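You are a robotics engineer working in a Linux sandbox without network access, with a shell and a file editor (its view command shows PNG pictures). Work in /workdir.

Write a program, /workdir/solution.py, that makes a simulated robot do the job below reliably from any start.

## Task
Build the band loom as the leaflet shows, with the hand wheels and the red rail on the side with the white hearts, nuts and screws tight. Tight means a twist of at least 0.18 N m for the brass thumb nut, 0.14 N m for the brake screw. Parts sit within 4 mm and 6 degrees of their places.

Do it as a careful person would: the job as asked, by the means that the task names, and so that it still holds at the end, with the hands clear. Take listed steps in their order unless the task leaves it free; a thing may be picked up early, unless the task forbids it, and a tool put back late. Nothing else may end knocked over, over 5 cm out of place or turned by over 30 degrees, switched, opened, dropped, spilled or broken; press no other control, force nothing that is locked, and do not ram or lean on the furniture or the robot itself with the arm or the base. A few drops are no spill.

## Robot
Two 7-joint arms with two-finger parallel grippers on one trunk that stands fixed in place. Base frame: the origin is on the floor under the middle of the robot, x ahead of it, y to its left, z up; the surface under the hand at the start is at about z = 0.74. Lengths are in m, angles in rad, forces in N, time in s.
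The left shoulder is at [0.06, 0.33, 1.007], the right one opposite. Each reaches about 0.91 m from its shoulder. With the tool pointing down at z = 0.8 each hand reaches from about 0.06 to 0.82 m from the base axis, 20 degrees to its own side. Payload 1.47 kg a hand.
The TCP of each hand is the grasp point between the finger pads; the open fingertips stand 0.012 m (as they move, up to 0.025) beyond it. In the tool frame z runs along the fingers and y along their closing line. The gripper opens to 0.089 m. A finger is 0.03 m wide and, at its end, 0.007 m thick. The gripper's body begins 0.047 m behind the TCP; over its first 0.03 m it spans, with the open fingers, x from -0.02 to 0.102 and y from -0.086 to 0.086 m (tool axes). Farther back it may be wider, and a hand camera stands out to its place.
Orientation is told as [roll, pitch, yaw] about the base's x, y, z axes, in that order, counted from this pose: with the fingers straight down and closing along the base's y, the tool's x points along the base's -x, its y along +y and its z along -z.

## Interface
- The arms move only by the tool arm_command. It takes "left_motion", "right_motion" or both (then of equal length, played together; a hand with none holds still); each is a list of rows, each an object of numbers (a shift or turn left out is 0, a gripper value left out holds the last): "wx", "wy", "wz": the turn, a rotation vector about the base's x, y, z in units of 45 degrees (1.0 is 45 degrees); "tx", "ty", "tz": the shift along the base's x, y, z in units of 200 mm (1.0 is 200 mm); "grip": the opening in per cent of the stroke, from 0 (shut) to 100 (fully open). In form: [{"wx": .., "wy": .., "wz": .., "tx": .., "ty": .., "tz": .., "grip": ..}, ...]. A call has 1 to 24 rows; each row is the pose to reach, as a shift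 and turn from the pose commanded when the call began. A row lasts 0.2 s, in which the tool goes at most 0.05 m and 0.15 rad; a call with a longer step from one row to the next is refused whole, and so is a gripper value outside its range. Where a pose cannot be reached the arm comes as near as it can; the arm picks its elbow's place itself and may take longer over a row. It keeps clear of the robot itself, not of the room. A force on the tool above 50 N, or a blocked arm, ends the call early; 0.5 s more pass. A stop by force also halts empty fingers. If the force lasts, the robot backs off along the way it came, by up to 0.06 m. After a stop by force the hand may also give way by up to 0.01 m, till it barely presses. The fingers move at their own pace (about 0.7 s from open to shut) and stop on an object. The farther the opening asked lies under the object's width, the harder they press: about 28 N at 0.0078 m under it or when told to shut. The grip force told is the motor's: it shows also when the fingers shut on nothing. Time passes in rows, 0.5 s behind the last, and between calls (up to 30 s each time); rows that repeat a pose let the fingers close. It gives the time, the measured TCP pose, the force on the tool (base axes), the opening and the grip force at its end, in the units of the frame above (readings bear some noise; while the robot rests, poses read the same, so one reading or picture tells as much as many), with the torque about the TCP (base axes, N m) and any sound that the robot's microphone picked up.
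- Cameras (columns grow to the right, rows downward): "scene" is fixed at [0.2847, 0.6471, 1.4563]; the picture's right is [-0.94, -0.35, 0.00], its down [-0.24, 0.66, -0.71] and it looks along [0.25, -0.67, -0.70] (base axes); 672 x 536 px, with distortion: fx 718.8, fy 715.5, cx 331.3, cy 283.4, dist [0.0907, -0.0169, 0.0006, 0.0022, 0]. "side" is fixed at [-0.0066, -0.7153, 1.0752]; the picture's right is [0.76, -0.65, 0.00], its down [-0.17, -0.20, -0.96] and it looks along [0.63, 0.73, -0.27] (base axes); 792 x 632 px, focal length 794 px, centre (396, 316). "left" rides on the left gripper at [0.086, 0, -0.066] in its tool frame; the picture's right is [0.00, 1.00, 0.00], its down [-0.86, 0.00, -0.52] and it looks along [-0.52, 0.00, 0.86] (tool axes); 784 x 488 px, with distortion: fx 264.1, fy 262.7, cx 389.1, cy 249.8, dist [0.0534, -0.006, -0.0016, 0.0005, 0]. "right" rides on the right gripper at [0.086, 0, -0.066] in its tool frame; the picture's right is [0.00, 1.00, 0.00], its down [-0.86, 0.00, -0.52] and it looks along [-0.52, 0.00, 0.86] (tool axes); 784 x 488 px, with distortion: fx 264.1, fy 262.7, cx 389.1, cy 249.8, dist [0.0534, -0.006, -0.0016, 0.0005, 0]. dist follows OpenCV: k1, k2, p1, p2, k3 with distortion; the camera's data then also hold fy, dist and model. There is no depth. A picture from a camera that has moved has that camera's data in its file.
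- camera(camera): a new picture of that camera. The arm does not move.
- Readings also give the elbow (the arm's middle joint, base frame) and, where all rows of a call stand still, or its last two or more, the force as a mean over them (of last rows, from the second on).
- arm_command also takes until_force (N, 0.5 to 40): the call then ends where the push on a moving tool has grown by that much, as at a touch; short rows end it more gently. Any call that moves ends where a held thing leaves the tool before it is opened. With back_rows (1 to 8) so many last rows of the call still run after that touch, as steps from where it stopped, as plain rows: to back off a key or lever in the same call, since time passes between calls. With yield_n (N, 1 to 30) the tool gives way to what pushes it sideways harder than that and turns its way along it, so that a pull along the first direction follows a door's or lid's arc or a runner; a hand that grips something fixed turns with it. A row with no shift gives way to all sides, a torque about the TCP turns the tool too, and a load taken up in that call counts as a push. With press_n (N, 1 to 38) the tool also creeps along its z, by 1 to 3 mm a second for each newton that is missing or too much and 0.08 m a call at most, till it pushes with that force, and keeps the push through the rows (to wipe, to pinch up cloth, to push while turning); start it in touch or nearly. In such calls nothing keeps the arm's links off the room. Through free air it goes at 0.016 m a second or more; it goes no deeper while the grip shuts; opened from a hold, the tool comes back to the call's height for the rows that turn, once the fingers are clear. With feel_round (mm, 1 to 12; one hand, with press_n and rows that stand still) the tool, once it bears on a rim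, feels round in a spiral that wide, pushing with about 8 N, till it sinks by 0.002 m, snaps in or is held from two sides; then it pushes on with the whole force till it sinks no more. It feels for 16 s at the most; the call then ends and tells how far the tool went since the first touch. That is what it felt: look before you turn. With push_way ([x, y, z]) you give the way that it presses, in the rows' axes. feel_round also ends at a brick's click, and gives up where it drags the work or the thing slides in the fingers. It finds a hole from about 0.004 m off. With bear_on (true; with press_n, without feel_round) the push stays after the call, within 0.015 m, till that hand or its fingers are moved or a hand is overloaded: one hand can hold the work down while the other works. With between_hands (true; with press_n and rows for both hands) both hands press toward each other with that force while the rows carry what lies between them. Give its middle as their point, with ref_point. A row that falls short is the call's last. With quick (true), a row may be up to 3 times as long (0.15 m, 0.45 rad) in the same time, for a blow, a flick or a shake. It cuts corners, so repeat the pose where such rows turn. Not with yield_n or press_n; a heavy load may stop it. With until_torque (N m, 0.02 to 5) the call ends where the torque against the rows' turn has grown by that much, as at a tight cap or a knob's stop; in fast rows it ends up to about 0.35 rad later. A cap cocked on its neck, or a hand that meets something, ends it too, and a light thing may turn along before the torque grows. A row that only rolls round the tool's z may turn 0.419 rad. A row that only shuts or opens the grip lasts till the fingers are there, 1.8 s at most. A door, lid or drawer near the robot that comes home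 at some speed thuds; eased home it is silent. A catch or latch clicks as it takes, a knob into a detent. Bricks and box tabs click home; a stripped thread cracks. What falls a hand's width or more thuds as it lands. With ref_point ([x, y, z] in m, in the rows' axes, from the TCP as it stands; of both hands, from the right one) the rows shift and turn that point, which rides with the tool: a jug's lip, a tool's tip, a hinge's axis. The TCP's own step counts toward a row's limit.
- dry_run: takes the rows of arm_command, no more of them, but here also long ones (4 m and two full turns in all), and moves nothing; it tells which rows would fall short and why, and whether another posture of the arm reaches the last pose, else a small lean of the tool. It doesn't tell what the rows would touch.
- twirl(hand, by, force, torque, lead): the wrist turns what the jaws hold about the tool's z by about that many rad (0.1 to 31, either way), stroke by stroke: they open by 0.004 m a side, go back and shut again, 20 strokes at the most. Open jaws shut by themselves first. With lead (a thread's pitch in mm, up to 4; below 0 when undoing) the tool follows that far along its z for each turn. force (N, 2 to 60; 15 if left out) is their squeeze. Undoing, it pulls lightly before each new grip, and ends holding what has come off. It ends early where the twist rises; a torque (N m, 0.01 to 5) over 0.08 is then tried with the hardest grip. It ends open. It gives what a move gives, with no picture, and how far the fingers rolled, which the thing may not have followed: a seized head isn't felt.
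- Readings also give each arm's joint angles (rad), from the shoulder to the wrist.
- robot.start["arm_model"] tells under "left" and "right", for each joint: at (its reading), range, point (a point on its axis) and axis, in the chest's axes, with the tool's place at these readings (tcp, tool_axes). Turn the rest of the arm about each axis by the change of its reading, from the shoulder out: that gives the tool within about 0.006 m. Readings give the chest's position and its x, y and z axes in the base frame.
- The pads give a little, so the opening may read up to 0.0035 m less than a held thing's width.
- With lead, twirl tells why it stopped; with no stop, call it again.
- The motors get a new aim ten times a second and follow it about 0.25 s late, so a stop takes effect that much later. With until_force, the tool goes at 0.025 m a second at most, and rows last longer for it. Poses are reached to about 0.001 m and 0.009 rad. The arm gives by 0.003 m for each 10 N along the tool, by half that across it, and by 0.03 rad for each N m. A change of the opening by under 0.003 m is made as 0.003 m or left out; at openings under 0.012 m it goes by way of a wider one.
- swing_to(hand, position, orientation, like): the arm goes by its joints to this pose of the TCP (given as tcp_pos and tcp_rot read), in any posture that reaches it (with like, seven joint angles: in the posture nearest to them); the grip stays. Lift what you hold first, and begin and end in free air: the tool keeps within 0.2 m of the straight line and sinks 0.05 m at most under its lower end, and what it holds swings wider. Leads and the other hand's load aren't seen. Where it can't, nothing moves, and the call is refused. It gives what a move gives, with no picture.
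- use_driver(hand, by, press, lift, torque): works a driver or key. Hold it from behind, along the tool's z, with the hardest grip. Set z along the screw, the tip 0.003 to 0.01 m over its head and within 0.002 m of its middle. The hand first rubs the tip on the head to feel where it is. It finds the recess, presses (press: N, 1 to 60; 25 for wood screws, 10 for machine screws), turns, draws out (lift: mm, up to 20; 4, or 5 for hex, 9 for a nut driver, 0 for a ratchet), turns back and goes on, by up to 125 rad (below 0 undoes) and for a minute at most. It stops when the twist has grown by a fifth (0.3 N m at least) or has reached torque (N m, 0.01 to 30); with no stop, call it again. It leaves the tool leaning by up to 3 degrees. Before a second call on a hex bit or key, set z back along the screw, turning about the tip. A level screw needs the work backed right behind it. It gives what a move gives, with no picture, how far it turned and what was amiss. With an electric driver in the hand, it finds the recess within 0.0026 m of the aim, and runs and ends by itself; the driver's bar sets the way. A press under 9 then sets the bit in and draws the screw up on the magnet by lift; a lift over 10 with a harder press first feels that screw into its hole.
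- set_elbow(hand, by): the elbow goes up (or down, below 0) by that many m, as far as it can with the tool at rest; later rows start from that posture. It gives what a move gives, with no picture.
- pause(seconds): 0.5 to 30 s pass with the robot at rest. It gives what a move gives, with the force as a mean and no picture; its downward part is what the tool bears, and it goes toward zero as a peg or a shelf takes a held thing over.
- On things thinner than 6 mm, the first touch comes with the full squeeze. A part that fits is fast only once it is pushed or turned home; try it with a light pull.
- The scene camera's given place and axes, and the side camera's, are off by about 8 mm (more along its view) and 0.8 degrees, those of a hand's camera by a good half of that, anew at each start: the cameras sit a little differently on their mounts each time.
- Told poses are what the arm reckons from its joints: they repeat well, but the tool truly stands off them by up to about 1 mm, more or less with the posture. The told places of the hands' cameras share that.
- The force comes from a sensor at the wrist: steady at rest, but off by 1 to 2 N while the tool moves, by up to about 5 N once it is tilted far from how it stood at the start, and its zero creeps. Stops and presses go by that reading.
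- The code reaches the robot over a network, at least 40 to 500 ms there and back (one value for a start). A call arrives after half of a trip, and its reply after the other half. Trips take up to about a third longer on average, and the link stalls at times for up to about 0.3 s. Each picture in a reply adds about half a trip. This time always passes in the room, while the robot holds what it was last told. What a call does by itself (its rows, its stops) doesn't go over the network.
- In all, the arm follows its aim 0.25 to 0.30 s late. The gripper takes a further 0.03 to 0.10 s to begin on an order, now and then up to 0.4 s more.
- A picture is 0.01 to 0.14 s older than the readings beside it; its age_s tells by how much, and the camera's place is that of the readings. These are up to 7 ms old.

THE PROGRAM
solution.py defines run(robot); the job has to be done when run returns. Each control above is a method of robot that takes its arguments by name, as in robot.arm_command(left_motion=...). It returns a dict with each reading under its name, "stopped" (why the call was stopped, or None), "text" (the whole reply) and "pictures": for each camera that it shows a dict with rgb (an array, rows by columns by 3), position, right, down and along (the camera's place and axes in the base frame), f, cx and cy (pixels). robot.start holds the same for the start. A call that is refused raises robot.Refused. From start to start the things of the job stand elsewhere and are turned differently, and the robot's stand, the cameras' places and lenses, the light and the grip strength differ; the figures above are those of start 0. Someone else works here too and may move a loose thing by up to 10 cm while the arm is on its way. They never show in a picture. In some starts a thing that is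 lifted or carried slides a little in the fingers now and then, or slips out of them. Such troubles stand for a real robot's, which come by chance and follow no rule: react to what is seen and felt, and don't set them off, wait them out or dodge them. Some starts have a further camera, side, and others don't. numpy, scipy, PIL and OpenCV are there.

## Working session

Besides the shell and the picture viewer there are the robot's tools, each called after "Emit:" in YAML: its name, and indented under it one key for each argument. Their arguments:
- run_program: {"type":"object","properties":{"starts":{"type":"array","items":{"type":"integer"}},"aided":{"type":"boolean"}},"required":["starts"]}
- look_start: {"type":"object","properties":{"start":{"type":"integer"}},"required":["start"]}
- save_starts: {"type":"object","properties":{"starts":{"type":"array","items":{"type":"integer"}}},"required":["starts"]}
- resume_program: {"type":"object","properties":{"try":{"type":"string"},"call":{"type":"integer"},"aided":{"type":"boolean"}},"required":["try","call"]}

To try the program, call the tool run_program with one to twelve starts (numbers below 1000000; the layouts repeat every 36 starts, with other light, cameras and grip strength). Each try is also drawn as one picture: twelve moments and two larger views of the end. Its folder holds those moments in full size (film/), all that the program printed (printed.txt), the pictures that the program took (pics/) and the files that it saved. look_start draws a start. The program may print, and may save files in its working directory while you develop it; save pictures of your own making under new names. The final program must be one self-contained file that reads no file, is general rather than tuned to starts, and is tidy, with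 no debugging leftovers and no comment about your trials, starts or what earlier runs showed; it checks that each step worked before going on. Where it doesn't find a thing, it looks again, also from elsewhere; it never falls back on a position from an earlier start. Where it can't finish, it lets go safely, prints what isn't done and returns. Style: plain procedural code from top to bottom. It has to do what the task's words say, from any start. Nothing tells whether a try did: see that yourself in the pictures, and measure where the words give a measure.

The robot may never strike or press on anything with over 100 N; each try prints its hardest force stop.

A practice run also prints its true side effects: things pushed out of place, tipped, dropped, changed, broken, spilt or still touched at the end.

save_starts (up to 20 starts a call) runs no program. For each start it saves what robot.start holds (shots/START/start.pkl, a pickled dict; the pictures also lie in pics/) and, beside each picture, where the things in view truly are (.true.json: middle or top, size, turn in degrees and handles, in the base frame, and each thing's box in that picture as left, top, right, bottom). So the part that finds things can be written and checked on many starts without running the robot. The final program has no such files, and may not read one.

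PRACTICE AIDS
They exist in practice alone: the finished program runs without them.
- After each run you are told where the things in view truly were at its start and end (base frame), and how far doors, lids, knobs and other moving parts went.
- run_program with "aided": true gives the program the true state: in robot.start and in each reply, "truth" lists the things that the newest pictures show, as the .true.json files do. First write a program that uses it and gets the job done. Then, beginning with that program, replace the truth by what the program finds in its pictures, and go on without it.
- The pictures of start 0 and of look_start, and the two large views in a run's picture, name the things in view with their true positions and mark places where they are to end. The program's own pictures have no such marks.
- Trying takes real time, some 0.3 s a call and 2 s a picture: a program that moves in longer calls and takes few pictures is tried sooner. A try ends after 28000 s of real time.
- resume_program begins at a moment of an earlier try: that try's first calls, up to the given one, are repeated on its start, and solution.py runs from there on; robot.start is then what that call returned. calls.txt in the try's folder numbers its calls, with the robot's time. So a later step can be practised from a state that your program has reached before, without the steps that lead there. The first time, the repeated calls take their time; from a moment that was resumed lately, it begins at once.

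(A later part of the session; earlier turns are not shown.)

```bash
cd /workdir; ls; wc -l src/*; cat src/a_head.py src/b_model.py src/c_arm.py
```

```text
dev
pics
runs
shots
solution.py
src
start0
  154 src/a_head.py
  178 src/b_model.py
  220 src/c_arm.py
  177 src/d_see.py
  296 src/e_find.py
  139 src/f_survey.py
  158 src/g_plan.py
  309 src/h_handle.py
  103 src/i_task.py
 1734 total
"""Builds the band loom of the leaflet with two arms and their hand cameras.

Every thing is a small solid model.  The models are found in the pictures by their colours and edges,
and the same models serve to plan grips and paths that touch nothing.  Poses are 4 x 4 matrices.
"""
import itertools

import cv2
import numpy as np
from scipy.spatial.transform import Rotation

MM = 0.001
X, Y, Z = np.eye(3)
HANDS = ("left", "right")
TABLE_Z, MAT_Z, BASE_Z, CRUISE_Z = 0.740, 0.748, 0.772, 0.822
FULL_GAP, PLAY, APPROACH, HOVER = 0.089, 0.014, 0.055, 0.012
PITCH, THREAD = 0.001, 0.006
SURE, LIKELY = 0.55, 0.42
TOOL_AT_ZERO = np.diag([-1.0, 1.0, -1.0])
CAMERA_AT = np.array([0.0865, 0.0, -0.0657])
CAMERA_AXES = np.array([[0.0, -0.8559, -0.5171], [1.0, 0.0, 0.0], [0.0, -0.5171, 0.8559]])

# Solids in mm: boxes (x0, x1, y0, y1, z0, z1) and drums along z (radius, z0, z1, x, y).
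# Marks on their faces: rings (radius, z, x, y) and pits (x0, x1, y0, y1, z).
# rests: the thing's own directions that may point up as it lies.  flip: a half turn about this axis changes nothing.
RAIL_BOXES = [(-128, 128, -9, 9, -3, 9), (-115.7, -104.3, -9, 9, -9, -3), (104.3, 115.7, -9, 9, -9, -3)]
RAIL_RINGS = [(3.7, 9, 0, 0), (3.7, -3, 0, 0)]
BEAM_DRUMS = [(19.8, -90.5, -82, 0, 0), (6, -82, 79, 0, 0), (15, -56, 56, 0, 0)]
SHAPES = {
    "base": dict(
        colour="blue", rests=[Z], flip=Z, bevel=0.1, boxes=[(-90, 90, -150, 150, -24, 0)],
        drums=[(3, 0, 90, -68, 0), (3, 0, 90, 68, 0)],
        pits=[(x - 9.4, x + 9.4, y - 16.4, y + 16.4, 0) for x in (-68, 68) for y in (-110, 110)]
        + [(x - 18.4, x + 18.4, -16.4, 16.4, 0) for x in (-59, 59)]),
    "mat": dict(colour="green", rests=[Z], flip=Z, boxes=[(-180, 180, -425, 425, -8, 0)]),
    "leaflet": dict(colour="white", rests=[0.866 * Z - 0.5 * X], boxes=[(-1, 1, -210.5, 210.5, -12, 290)]),
    "cradle": dict(colour="wood", rests=[Z], flip=Z, boxes=[(x - 9, x + 9, *rest) for x in (-68, 68) for rest in (
        (-16, 16, -18, -2), (-16, -6.3, -2, 17.7), (6.3, 16, -2, 17.7))]),
    "heddle stand": dict(colour="wood", rests=[Z], flip=Z, boxes=[(-14, 14, -58, 58, -9, 10)]),
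    "screw block": dict(colour="wood", rests=[Z], flip=Z, boxes=[(-50, 50, -15, 15, -12, 12)],
                        rings=[(3.8, 12, -30, 0), (3.8, 12, 30, 0)]),
    "notched post": dict(colour="wood", rests=[Z, -Z, X, Y], flip=Z, boxes=[
        (-16, 16, -9, 9, -34, 14), (-16, -6.6, -9, 9, 14, 34), (6.6, 16, -9, 9, 14, 34)]),
    "grooved post": dict(colour="wood", rests=[Z, X, Y, -Y], flip=Y, rings=[(4, -34, 0, 9), (4, 34, 0, 9)], boxes=[
        (-16, 16, -10, 18, -34, 34), (-16, -3.7, -18, -10, -34, 34), (3.7, 16, -18, -10, -34, 34)]),
    "warp beam": dict(colour="striped", rests=[X], drums=BEAM_DRUMS + [(20, -44, 44, 0, 0)],
                      rings=[(20, z, 0, 0) for z in range(-28, 29, 8)]),
    "cloth beam": dict(colour="cream", rests=[X], drums=BEAM_DRUMS + [(15.4, -44, 44, 0, 0)]),
    "red rail": dict(colour="red", rests=[Z, -Z, Y], flip=Z, boxes=RAIL_BOXES,
                     rings=RAIL_RINGS + [(2.8, z, x, 0) for x in (-110, 110) for z in (-9, 9)]),
    "blue rail": dict(colour="blue", rests=[Z, -Z, Y], flip=Z, boxes=RAIL_BOXES, rings=RAIL_RINGS),
    "washer": dict(colour="brown", rests=[Z, X], flip=X, bevel=0.35, drums=[(12, -4, 4, 0, 0)],
                   rings=[(3.7, -4, 0, 0), (3.7, 4, 0, 0)]),
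    "nut": dict(colour="brass", rests=[Z, -Z, X], bevel=0.35, drums=[(13, -3, 7, 0, 0), (7, -7, -3, 0, 0)],
                rings=[(3.5, -7, 0, 0), (3.5, 7, 0, 0)]),
    "screw": dict(colour="grey", rests=[X, -Z, 0.914 * X + 0.407 * Z], shank=range(-14, 3, 2),
                  bevel=0.5, drums=[(13, 6, 16, 0, 0), (3, -16, 6, 0, 0)]),
    "heddle": dict(colour="orange", rests=[Z, X], flip=Z,
                   boxes=[(-2.8, 2.8, -48, 48, -45, 29), (-5.8, 5.8, -33, 33, 29, 44.5)]),
}

# Grips in mm: the closing axis, the width there, the points to grip and how far the fingertips may reach past them.
POST_POINTS = [(0, 0, -21), (0, 0, 0), (0, 0, 21)]
RAIL_GRIPS = [(Y, 18, [(0, 0, 3), (-45, 0, 3), (45, 0, 3)], (8, 3.5, 0, -4)), (Z, 11.7, [(0, 0, 3.15)], (6, 0, -4))]
GRIPS = {
    "notched post": [(Y, 18, POST_POINTS, (11, 3, -5)), (X, 32, POST_POINTS, (11, 3, -5))],
    "grooved post": [(X, 32, POST_POINTS, (11, 3)), (Y, 36, POST_POINTS, (11, 3))],
    "warp beam": [(Y, 40, [(0, 0, -8)], (12, 7))],
    "cloth beam": [(Y, 30.8, [(0, 0, -8)], (12, 7))],
    "red rail": RAIL_GRIPS,
    "blue rail": RAIL_GRIPS,
    "washer": [(Y, 23.2, [(0, 0, 0)], (8, 2, 0.5, -1.5, -3.5)), (Z, 7.6, [(0, 0, 0)], (6, 0))],
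    "nut": [(Y, 26, [(0, 0, 2)], (6, 3.5, 1.5, -1, -3)), (Z, 14, [(0, 0, 0)], (7, 0))],
    "screw": [(Y, 25.6, [(0, 0, 11)], (8, 5, 3, 1.5, 0)), (Z, 9.6, [(0, 0, 10.8)], (6, 0, -5.5, -8)),
              (Y, 5.8, [(0, 0, -2), (0, 0, -8), (0, 0, -13)], (5, 2))],
    "heddle": [(X, 11.6, [(0, 0, 37)], (6,)), (Y, 66, [(0, 0, 37)], (6, 2, -2, -7))],
}

HOLDERS = {"warp beam": "cradle", "cloth beam": "cradle", "heddle": "heddle stand"}

# Ranges of hue in degrees, and of saturation and brightness as shares of the most.
COLOURS = {
    "blue": [(190, 245, 0.2, 1, 0.08, 1)], "green": [(95, 180, 0.12, 1, 0.08, 1)], "red": [(-25, 16, 0.3, 1, 0.12, 1)],
    "wood": [(18, 62, 0.15, 0.85, 0.15, 1)], "orange": [(14, 45, 0.35, 1, 0.12, 1)], "brown": [(0, 33, 0.15, 0.9, 0.12, 1)],
    "cream": [(15, 75, 0.03, 0.75, 0.2, 1)], "white": [(0, 360, 0, 0.3, 0.4, 1)], "striped": [(180, 430, 0, 1, 0.15, 1)],
    "brass": [(30, 85, 0.18, 1, 0.12, 1), (0, 360, 0, 0.25, 0.85, 1)],
    "grey": [(0, 360, 0, 0.19, 0, 0.7), (180, 440, 0, 0.28, 0, 0.6), (0, 360, 0, 0.5, 0, 0.14)],
}

S = {}


class Trouble(Exception):
    """A step did not go as planned."""


class Blocked(Trouble):
    """The hand can't get to a pose."""


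# ---------------------------------------------------------------- poses

def turn(axis, degrees):
    """Rotation matrices about an axis, for one angle or many."""
    return Rotation.from_rotvec(np.multiply.outer(np.radians(degrees), axis)).as_matrix()


def rotvec(R):
    return Rotation.from_matrix(R).as_rotvec()


def pose(p=(0, 0, 0), R=np.eye(3)):
    p, R = np.asarray(p, float), np.asarray(R, float)
    T = np.zeros(np.broadcast_shapes(p.shape[:-1], R.shape[:-2]) + (4, 4))
    T[..., :3, :3], T[..., :3, 3], T[..., 3, 3] = R, p, 1
    return T


def inverse(T):
    R = np.swapaxes(T[..., :3, :3], -1, -2)
    return pose(-np.einsum("...ij,...j->...i", R, T[..., :3, 3]), R)


def shifted(T, shift):
    return pose(T[..., :3, 3] + shift, T[..., :3, :3])


def nudged(T, step):
    """The pose shifted by step[:3] and turned about its own origin by step[3:], in base axes."""
    return pose(T[:3, 3] + step[:3], Rotation.from_rotvec(step[3:]).as_matrix() @ T[:3, :3])


def step_between(A, B):
    return np.r_[B[:3, 3] - A[:3, 3], rotvec(B[:3, :3] @ A[:3, :3].T)]


def apply(T, points):
    return np.asarray(points) @ T[:3, :3].T + T[:3, 3]


def length(v):
    return np.sqrt(np.einsum("...i,...i", v, v))


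def unit(v):
    return v / np.maximum(length(v), 1e-9)[..., None]


def turn_onto(a, b):
    """The shortest turn that takes one direction to another."""
    axis = np.cross(a, b)
    if length(axis) < 1e-6:
        axis = np.cross(a, np.eye(3)[np.argmin(np.abs(a))])
    return turn(unit(axis), np.degrees(np.arccos(np.clip(unit(a) @ unit(b), -1, 1))))

# ---------------------------------------------------------------- solid models

def inside(model, points):
    """Which points lie in the model's solids."""
    p = points[:, None]
    hit = ((p > model["boxes"][:, 0]) & (p < model["boxes"][:, 1])).all(2).any(1)
    r, z0, z1, x, y = model["drums"].T
    return hit | ((np.hypot(p[..., 0] - x, p[..., 1] - y) < r) & (p[..., 2] > z0) & (p[..., 2] < z1)).any(1)


def blocked(model, points, eye, margin):
    """Which sight lines from the points to the eye pass through the model, grown by the margin."""
    p, d = points[:, None], (eye - points)[:, None] + 1e-9
    a, b = (model["boxes"][:, 0] - margin - p) / d, (model["boxes"][:, 1] + margin - p) / d
    hit = (np.maximum(np.minimum(a, b).max(2), 0) < np.minimum(np.maximum(a, b).min(2), 1)).any(1)
    if len(model["drums"]):
        r, z0, z1, x, y = model["drums"].T
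        px, py, flat = p[..., 0] - x, p[..., 1] - y, d[..., 0] ** 2 + d[..., 1] ** 2
        middle = -(px * d[..., 0] + py * d[..., 1]) / flat
        half = np.sqrt(np.maximum(middle ** 2 - (px * px + py * py - (r + margin) ** 2) / flat, 0))
        a, b = (z0 - margin - p[..., 2]) / d[..., 2], (z1 + margin - p[..., 2]) / d[..., 2]
        enter = np.maximum(np.maximum(np.minimum(a, b), middle - half), 0)
        hit |= (enter < np.minimum(np.minimum(np.maximum(a, b), middle + half), 1)).any(1)
    return hit


def line_samples(a, b, spacing):
    """Rows of point, tangent and shift by the bevel along a line."""
    n = max(int(round(length(b - a) / spacing)), 1)
    return np.c_[a + (b - a) * (np.arange(n)[:, None] + 0.5) / n, np.tile(unit(b - a), (n, 1)), np.zeros((n, 3))]


def ring_samples(r, z, x, y, spacing):
    n = max(int(2 * np.pi * r / spacing), 10)
    a = np.arange(n) * 2 * np.pi / n
    return np.c_[x + r * np.cos(a), y + r * np.sin(a), np.full(n, z), -np.sin(a), np.cos(a), np.zeros((n, 4))]


def solid(boxes=(), drums=()):
    """Boxes and drums in mm as a model, with a box round each drum for the clearance tests."""
    boxes = np.array(boxes, float).reshape(-1, 3, 2).transpose(0, 2, 1) * MM
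    drums = np.array(drums, float).reshape(-1, 5) * MM
    hulls = np.array(list(boxes) + [[[x - r, y - r, z0], [x + r, y + r, z1]] for r, z0, z1, x, y in drums])
    return dict(boxes=boxes, drums=drums, hulls=hulls)


def make_model(shape):
    """The solids of a shape, points on its edges and points in its body."""
    model = solid(shape.get("boxes", ()), shape.get("drums", ()))
    low, high = model["hulls"][:, 0].min(0), model["hulls"][:, 1].max(0)
    size = length(high - low)
    spacing = np.clip(size / 22, 2.5 * MM, 7 * MM)
    edges = [ring_samples(r, z, x, y, spacing) for r, z0, z1, x, y in model["drums"] for z in (z0, z1)]
    for box in model["boxes"]:
        for axis, i, j in itertools.product(range(3), (0, 1), (0, 1)):
            ends = np.tile(box[np.roll([0, i, j], axis), range(3)], (2, 1))
            ends[:, axis] = box[:, axis]
            edges.append(line_samples(*ends, spacing))
    edges = np.vstack(edges)
    level = np.abs(edges[:, 5:6]) < 0.5
    u = np.where(level, Z, X)
    v = np.cross(edges[:, 3:6], u)
    corners = np.array([a * u + b * v for a in (-1, 1) for b in (-1, 1)])
    filled = np.array([inside(model, edges[:, :3] + 0.2 * MM * corner) for corner in corners])
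    edges[:, 6:] = shape.get("bevel", 0.12) * MM * (corners * filled[..., None]).sum(0) * (2 - filled.sum(0))[:, None]
    edges = [edges[filled.sum(0) % 2 == 1]]
    edges += [ring_samples(*np.array(ring) * MM, spacing) for ring in shape.get("rings", ())]
    for x0, x1, y0, y1, z in shape.get("pits", ()):
        corners = np.array([(x0, y0, z), (x1, y0, z), (x1, y1, z), (x0, y1, z)]) * MM
        edges += [line_samples(corners[k - 1], corners[k], 4 * MM) for k in range(4)]
    body = low + (high - low) * np.random.default_rng(0).uniform(0.06, 0.94, (600, 3))
    flips = np.array([np.eye(3)] + ([turn(shape["flip"], 180)] if "flip" in shape else []))
    body = body[inside(model, body)][:60]
    patches = [body] + ([np.outer(shape["shank"], Z * MM)] if "shank" in shape else [])
    return dict(model, edges=np.vstack(edges), body=body, patches=patches, size=size, spacing=spacing,
                low=low, high=high, radius=length(np.maximum(-low, high)), round=not len(model["boxes"]), flips=flips,
                colour=shape["colour"], rests=np.array(shape.get("rests", [Z])))


def angles_to(model, R, others):
    """The angles in degrees from an orientation to others, not counting turns that change nothing."""
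    between = np.swapaxes(others @ model["flips"][:, None], -1, -2) @ R
    cosine = between[..., 2, 2] if model["round"] else (np.trace(between, axis1=-2, axis2=-1) - 1) / 2
    return np.degrees(np.arccos(np.clip(cosine.max(0), -1, 1)))


def distinct(model, R, degrees):
    """The numbers of the orientations that differ from all earlier ones."""
    left, kept = np.arange(len(R)), []
    while len(left):
        kept.append(left[0])
        left = left[angles_to(model, R[left[0]], R[left]) > degrees]
    return kept


def visible_edges(model, eye):
    """The edge and outline points that show from an eye given in the model's frame."""
    edges = [model["edges"]]
    for r, z0, z1, x, y in model["drums"]:
        away = np.hypot(eye[0] - x, eye[1] - y)
        if away > 1.5 * r:
            for a in np.arctan2(eye[1] - y, eye[0] - x) + np.array([-1, 1]) * np.arccos(r / away):
                foot = np.array([x + r * np.cos(a), y + r * np.sin(a), z0])
                edges.append(line_samples(foot, foot + Z * (z1 - z0), model["spacing"]))
    edges = np.vstack(edges)
    edges = edges[~blocked(model, edges[:, :3], eye, -0.1 * MM)]
    return np.c_[edges[:, :3] + edges[:, 6:], edges[:, 3:6]]


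def outline_table(model):
    """For 12 x 24 viewing directions, 36 of the edge points that show."""
    if "table" not in model:
        ways = [turn(Z, 15 * j - 172.5) @ turn(Y, 15 * i + 7.5) @ Z for i in range(12) for j in range(24)]
        rows = [visible_edges(model, (0.3 + model["size"]) * way) for way in ways]
        model["table"] = np.array([e[np.linspace(0, len(e) - 1, 36).astype(int)] for e in rows], np.float32)
    return model["table"]


def lowest(model, R):
    """How far the model reaches below its origin, for one orientation or many."""
    up = R[..., 2, :][..., None, :]
    middle, half = model["boxes"].mean(1), np.diff(model["boxes"], axis=1)[:, 0] / 2
    r, z0, z1, x, y = model["drums"].T
    boxes = (np.abs(up) * half - up * middle).sum(-1)
    drums = (r * np.hypot(up[..., 0], up[..., 1]) - np.minimum(up[..., 2] * z0, up[..., 2] * z1)
             - up[..., 0] * x - up[..., 1] * y)
    return np.concatenate([boxes, drums], -1).max(-1)


def tip_reach(gap):
    """How far the fingertips stand beyond the TCP at an opening."""
    return np.sqrt(0.055 ** 2 - (0.0355 - (FULL_GAP - gap) / 2) ** 2) - 0.030


def finger_boxes(gap):
    """The fingers (four boxes) and their links in the tool frame, in mm."""
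    g, e = gap / 2 / MM, tip_reach(gap) / MM
    side = [(15, g, g + 7, e - 12, e), (16, g, g + 16, e - 42, e - 9), (15, g, g + 28, e - 60, e - 40),
            (13, 20, g + 52, -90, e - 56)]
    return [(-x, x, *sorted((s * y0, s * y1)), z0, z1) for x, y0, y1, z0, z1 in side for s in (-1, 1)]


def finger_model(gap):
    return solid(finger_boxes(gap))


def hand_model(gap):
    """Fingers, body, camera and wrist in the tool frame."""
    return solid(finger_boxes(gap) + [(-31, 31, -55, 55, -160, -47), (68, 112, -16, 16, -100, -52),
                                      (30, 80, -8, 8, -130, -80), (-58, -30, -17, 17, -123, -77),
                                      (-45, 45, -50, 50, -300, -150)])


def placed_boxes(model, T):
    """Frames and half sizes of a model's boxes at one pose or many."""
    frames = T[..., None, :, :] @ pose(model["hulls"].mean(1))
    return frames, np.broadcast_to(np.diff(model["hulls"], axis=1)[:, 0] / 2, frames.shape[:-2] + (3,))


def gaps(boxes, others, far=0.03):
    """The free distance from each of the boxes to the nearest of the others, up to far."""
    frames, halves = boxes[0].reshape(-1, 4, 4), boxes[1].reshape(-1, 3)
    result, middles, radii = np.full(len(frames), far), frames[:, :3, 3].copy(), length(halves)
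    for frame, half in zip(*others):
        t = (middles - frame[:3, 3]) @ frame[:3, :3]
        near = np.flatnonzero(length(np.maximum(np.abs(t) - half, 0)) - radii < result)
        if not len(near):
            continue
        axes = np.swapaxes(frames[near, :3, :3], 1, 2) @ frame[:3, :3]
        crossed = np.cross(axes[:, :, None], np.eye(3)).reshape(-1, 9, 3)
        ways = np.concatenate([axes, np.broadcast_to(np.eye(3), axes.shape), crossed], 1)
        apart = (np.abs(ways @ t[near, :, None]) - np.abs(ways @ np.swapaxes(axes, 1, 2)) @ halves[near, :, None]
                 )[..., 0] - np.abs(ways) @ half
        apart = np.where(length(ways) > 0.05, apart / np.maximum(length(ways), 0.05), -1)
        result[near] = np.minimum(result[near], apart.max(1))
    return result.reshape(boxes[0].shape[:-2])


# ---------------------------------------------------------------- the arms

def arm_poses(hand, joints):
    """Tool poses, joint places and joint axes for rows of joint angles."""
    arm = S["arms"][hand]
    R, t = np.tile(np.eye(3), (len(joints), 1, 1)), np.tile(S["chest"], (len(joints), 1))
    places, axes = [], []
    for axis, point, angle in zip(unit(np.array(arm["axis"])), np.array(arm["point"]), (joints - arm["at"]).T):
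        places.append(R @ point + t)
        axes.append(R @ axis)
        K = np.cross(np.eye(3), axis)
        R = R @ (np.eye(3) + np.sin(angle)[:, None, None] * K + (1 - np.cos(angle))[:, None, None] * K @ K)
        t = places[-1] - R @ point
    return pose(R @ arm["tcp"] + t, R @ np.array(arm["tool_axes"]).T), np.stack(places, 1), np.stack(axes, 1)


def shoulder(hand):
    return S["chest"] + S["arms"][hand]["point"][0]


def solve_arm(hand, T):
    """Elbow-up joint angles that come nearest to each tool pose, and by how much they miss it."""
    sense = np.sign(S["arms"][hand]["axis"][0][2])
    wrist = T[:, :3, 3] - 0.15 * T[:, :3, 2] - shoulder(hand)
    bearing = np.arctan2(wrist[:, 1], wrist[:, 0])
    joints = np.tile([0, 0.2, 0, 1.8, 0, 1.2, 0], (len(T), 1))
    joints[:, 0] = sense * bearing
    joints[:, 6] = sense * (bearing - np.arctan2(-T[:, 0, 1], T[:, 1, 1]) + np.pi)
    low, high = np.array([[-2.8, -1.2, 0, 0.64, -1.9, 0.25, -9], [2.8, 1.6, 0, 3.0, 1.9, 2.8, 9]])
    for _ in range(14):
        now, places, axes = arm_poses(hand, joints)
        error = np.c_[T[:, :3, 3] - now[:, :3, 3], 0.15 * np.cross(now[:, :3, :3], T[:, :3, :3], axis=1).sum(2)]
        J = np.concatenate([np.cross(axes, now[:, None, :3, 3] - places), 0.3 * axes], 2)
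        pull = (J @ error[..., None])[..., 0]
        J[((joints <= low) & (pull <= 0)) | ((joints >= high) & (pull >= 0))] = 0
        step = (J @ np.linalg.solve(np.swapaxes(J, 1, 2) @ J + 2e-4 * np.eye(6), error[..., None]))[..., 0]
        joints = np.clip(joints + step / np.maximum(np.abs(step).max(1, keepdims=True) / 0.5, 1), low, high)
    joints[:, 6] = (joints[:, 6] + np.pi) % (2 * np.pi) - np.pi
    return joints, length(error) + (np.einsum("nij,nij->n", now[:, :3, :3], T[:, :3, :3]) < 2)


def in_reach(hand, T):
    """Joint angles for tool poses, and which of them are reached with room to spare at the wrist."""
    joints, miss = solve_arm(hand, T)
    return joints, (miss < 1 * MM) & (np.abs(joints[:, 6]) < 2.75)


def forearm_boxes(hand, joints):
    places = arm_poses(hand, joints)[1]
    along = places[:, 4] - places[:, 3]
    side = unit(np.cross(Z, along) + 1e-6)
    frames = pose(places[:, 3] + along / 2, np.stack([unit(along), side, np.cross(unit(along), side)], 2))
    return frames, np.c_[length(along) / 2 + 0.06, np.tile([0.085, 0.065], (len(joints), 1))]


def obstacles(without=()):
    """The boxes of all known things and of the robot's columns."""
    parts = [placed_boxes(S["models"][t["kind"]], t["pose"]) for t in S["things"]
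             if t["kind"] != "mat" and t["pose"] is not None and not any(t is w for w in without)]
    parts += [placed_boxes(solid([(-75, 75, -75, 75, -270, 70)]), pose(shoulder(hand))) for hand in HANDS]
    return np.concatenate([p[0] for p in parts]), np.concatenate([p[1] for p in parts])


def floors():
    parts = [placed_boxes(solid([(-2000, 2000, -2000, 2000, -200, 0)]), pose(TABLE_Z * Z))]
    parts += [placed_boxes(S["models"]["mat"], t["pose"]) for t in every("mat")]
    return np.concatenate([p[0] for p in parts]), np.concatenate([p[1] for p in parts])


def hand_room(T, gap, around, far=0.03):
    """The least free room of the hand at tool poses; the fingers may come closer to things than its body."""
    boxes = placed_boxes(hand_model(gap), T)
    spare = np.where(np.arange(boxes[0].shape[-3]) < 4, 0, 3 * MM)
    to_floor = gaps(boxes, floors(), 0.008) - 2 * spare
    return np.minimum(gaps(boxes, around, far) - spare, np.where(to_floor > 1 * MM, 1, to_floor - 1 * MM)).min(-1)


def every(kind):
    return [t for t in S["things"] if t["kind"] == kind and t["pose"] is not None]


def joint_state(hand):
    """The told tool pose, and how it shifts and turns with each joint."""
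    reading = S["reading"]
    T = pose(reading[hand + "_tcp_pos"], Rotation.from_euler("xyz", reading[hand + "_tcp_rot"]).as_matrix() @ TOOL_AT_ZERO)
    _, places, axes = arm_poses(hand, np.array([reading[hand + "_joint angles"]]))
    return T, np.c_[np.cross(axes[0], T[:3, 3] - places[0]), axes[0]].T


def tool_pose(hand):
    told, levers = joint_state(hand)
    return nudged(told, levers @ S["zero"][hand])


def finger_gap(hand):
    return S["reading"][hand + "_finger_gap"]


def command(control, **arguments):
    """Calls one of the robot's controls and keeps its readings."""
    reply = getattr(S["robot"], control)(**arguments)
    if "left_tcp_pos" in reply:
        S["reading"] = reply
    return reply


def rows_from(start, poses):
    steps = [step_between(start, T) / np.repeat([0.2, np.pi / 4], 3) for T in poses]
    return [dict(zip(("tx", "ty", "tz", "wx", "wy", "wz"), map(float, step))) for step in steps]


def move(hand, goals, gap=None, pace=1.0, rest=0, **options):
    """Moves in straight lines through the goals; tells why the move was stopped, if it was."""
    path, last = [], tool_pose(hand)
    for goal in np.reshape(goals, (-1, 4, 4)):
        step = step_between(last, goal)
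        n = int(max(length(step[:3]) / 0.046, length(step[3:]) / 0.14) / pace) + 1
        path += [nudged(last, step * (k + 1) / n) for k in range(n)]
        last = goal
    path += [last] * rest
    for first in range(0, len(path), 20):
        start, some = tool_pose(hand), path[first:first + 20]
        if first:
            some.insert(0, path[first - 1])
        rows = rows_from(start, some)
        if gap is not None:
            rows = [dict(row, grip=float(np.clip(100 * gap / FULL_GAP, 0, 100))) for row in rows]
        stopped = command("arm_command", **{hand + "_motion": rows}, **options)["stopped"]
        held, miss = S["held"][hand], step_between(some[-1], tool_pose(hand))
        if held and finger_gap(hand) < held["width"] - 5 * MM:
            S["held"][hand], held["last"] = None, tool_pose(hand) @ held["in_hand"]
            raise Trouble(f"the {held['kind']} slipped out of the fingers")
        if stopped or length(miss[:3]) > 6 * MM or length(miss[3:]) > 0.04:
            return stopped or "fell short"
    return None


def grip(hand, gap):
    move(hand, tool_pose(hand), gap=gap)


def natural_joints(hand):
    """The arm's joint angles with the elbow up, at the pose it has."""
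    joints = solve_arm(hand, tool_pose(hand)[None])[0][0]
    joints[6] += 2 * np.pi * np.round((S["reading"][hand + "_joint angles"][6] - joints[6]) / (2 * np.pi))
    return joints


def swing(hand, T):
    """Goes to a pose in free air and takes up the elbow-up posture there."""
    command("swing_to", hand=hand, position=T[:3, 3].tolist(), like=solve_arm(hand, T[None])[0][0].tolist(),
            orientation=Rotation.from_matrix(T[:3, :3] @ TOOL_AT_ZERO).as_euler("xyz").tolist())


def free_path(hand, goal, gap):
    """The lowest free path to the goal: up, across by the joints, and down."""
    start, held = tool_pose(hand), S["held"][hand]
    around = obstacles()
    first, last = natural_joints(hand), solve_arm(hand, goal[None])[0][0]
    best, under = (-1, None), 0.03
    if held:
        ends = np.array([start, goal]) @ held["in_hand"]
        under = max(under, *([start[2, 3], goal[2, 3]] - ends[:, 2, 3] + lowest(S["models"][held["kind"]], ends[:, :3, :3])))
    heights = CRUISE_Z + under + np.array([0, 0.03, 0.06, 0.09, 0.12, 0.16, 0.2, 0.26])
    for height in [0] * int(length(goal[:2, 3] - start[:2, 3]) < 0.04) + list(heights):
        raised = np.array([shifted(T, Z * max(height - T[2, 3], 0)) for T in (start, goal)])
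        knots = [first, *solve_arm(hand, raised)[0], last]
        knots[1][6] += 2 * np.pi * np.round((first[6] - knots[1][6]) / (2 * np.pi))
        knots[2][6] += 2 * np.pi * np.round((last[6] - knots[2][6]) / (2 * np.pi))
        legs = [a + (b - a) * np.linspace(0, 1, int(np.abs(b - a).max() / 0.025) + 2)[1:, None]
                for a, b in zip(knots, knots[1:])]
        joints = np.vstack(legs)
        path = arm_poses(hand, joints)[0]
        room = np.minimum(hand_room(path, gap, around), gaps(forearm_boxes(hand, joints), around))
        room = np.minimum(room, gaps(placed_boxes(hand_model(gap), path), floors()).min(1))
        if held:
            boxes = placed_boxes(S["models"][held["kind"]], path @ held["in_hand"])
            room = np.minimum(room, np.minimum(gaps(boxes, around), gaps(boxes, floors())).min(1))
        from_ends = np.minimum(length(path[:, :2, 3] - start[:2, 3]), length(path[:, :2, 3] - goal[:2, 3]))
        need = np.clip(min(room[0], room[-1]) - 2 * MM + from_ends / 3, -1, 0.018)
        if (room - need).min() > best[0]:
            best = ((room - need).min(), path)
        if best[0] >= 0:
            break
    if best[0] < -8 * MM:
        raise Blocked("no free path")
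    kept = [start]
    for T, following in zip(best[1], best[1][1:]):
        step = step_between(kept[-1], following)
        bend = unit(T[:3, 3] - kept[-1][:3, 3]) @ unit(following[:3, 3] - T[:3, 3])
        if length(step[:3]) > 0.045 or length(step[3:]) > 0.135 or (bend < 0.8 and length(step[:3]) > 0.015):
            kept.append(T)
    return np.array(kept[1:] + [goal])


def park_pose(hand):
    side = np.sign(shoulder(hand)[1])
    return pose((0.33, side * 0.52, 1.06), turn(Z, 180 + side * 35) @ TOOL_AT_ZERO)


def travel(hand, goal, gap=None, rest=1):
    """Takes the hand to a pose through free air, with the other hand out of the way."""
    for other in HANDS:
        if other != hand and length(tool_pose(other)[:3, 3] - park_pose(other)[:3, 3]) > 0.02:
            cross(other, park_pose(other), None, 0)
    cross(hand, goal, gap, rest)


def cross(hand, goal, gap, rest):
    for _ in range(2):
        sag = arm_poses(hand, natural_joints(hand)[None])[1][0, 3, 2] - S["reading"][hand + "_elbow"][2]
        if sag > 0.04:
            command("set_elbow", hand=hand, by=float(sag))
        path = free_path(hand, goal, max(finger_gap(hand), gap or 0))
        stopped = move(hand, path, gap=gap, rest=rest)
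        if stopped != "fell short":
            break
    if stopped:
        raise (Blocked if stopped == "fell short" else Trouble)(f"the {hand} hand was stopped on its way: {stopped}")
```

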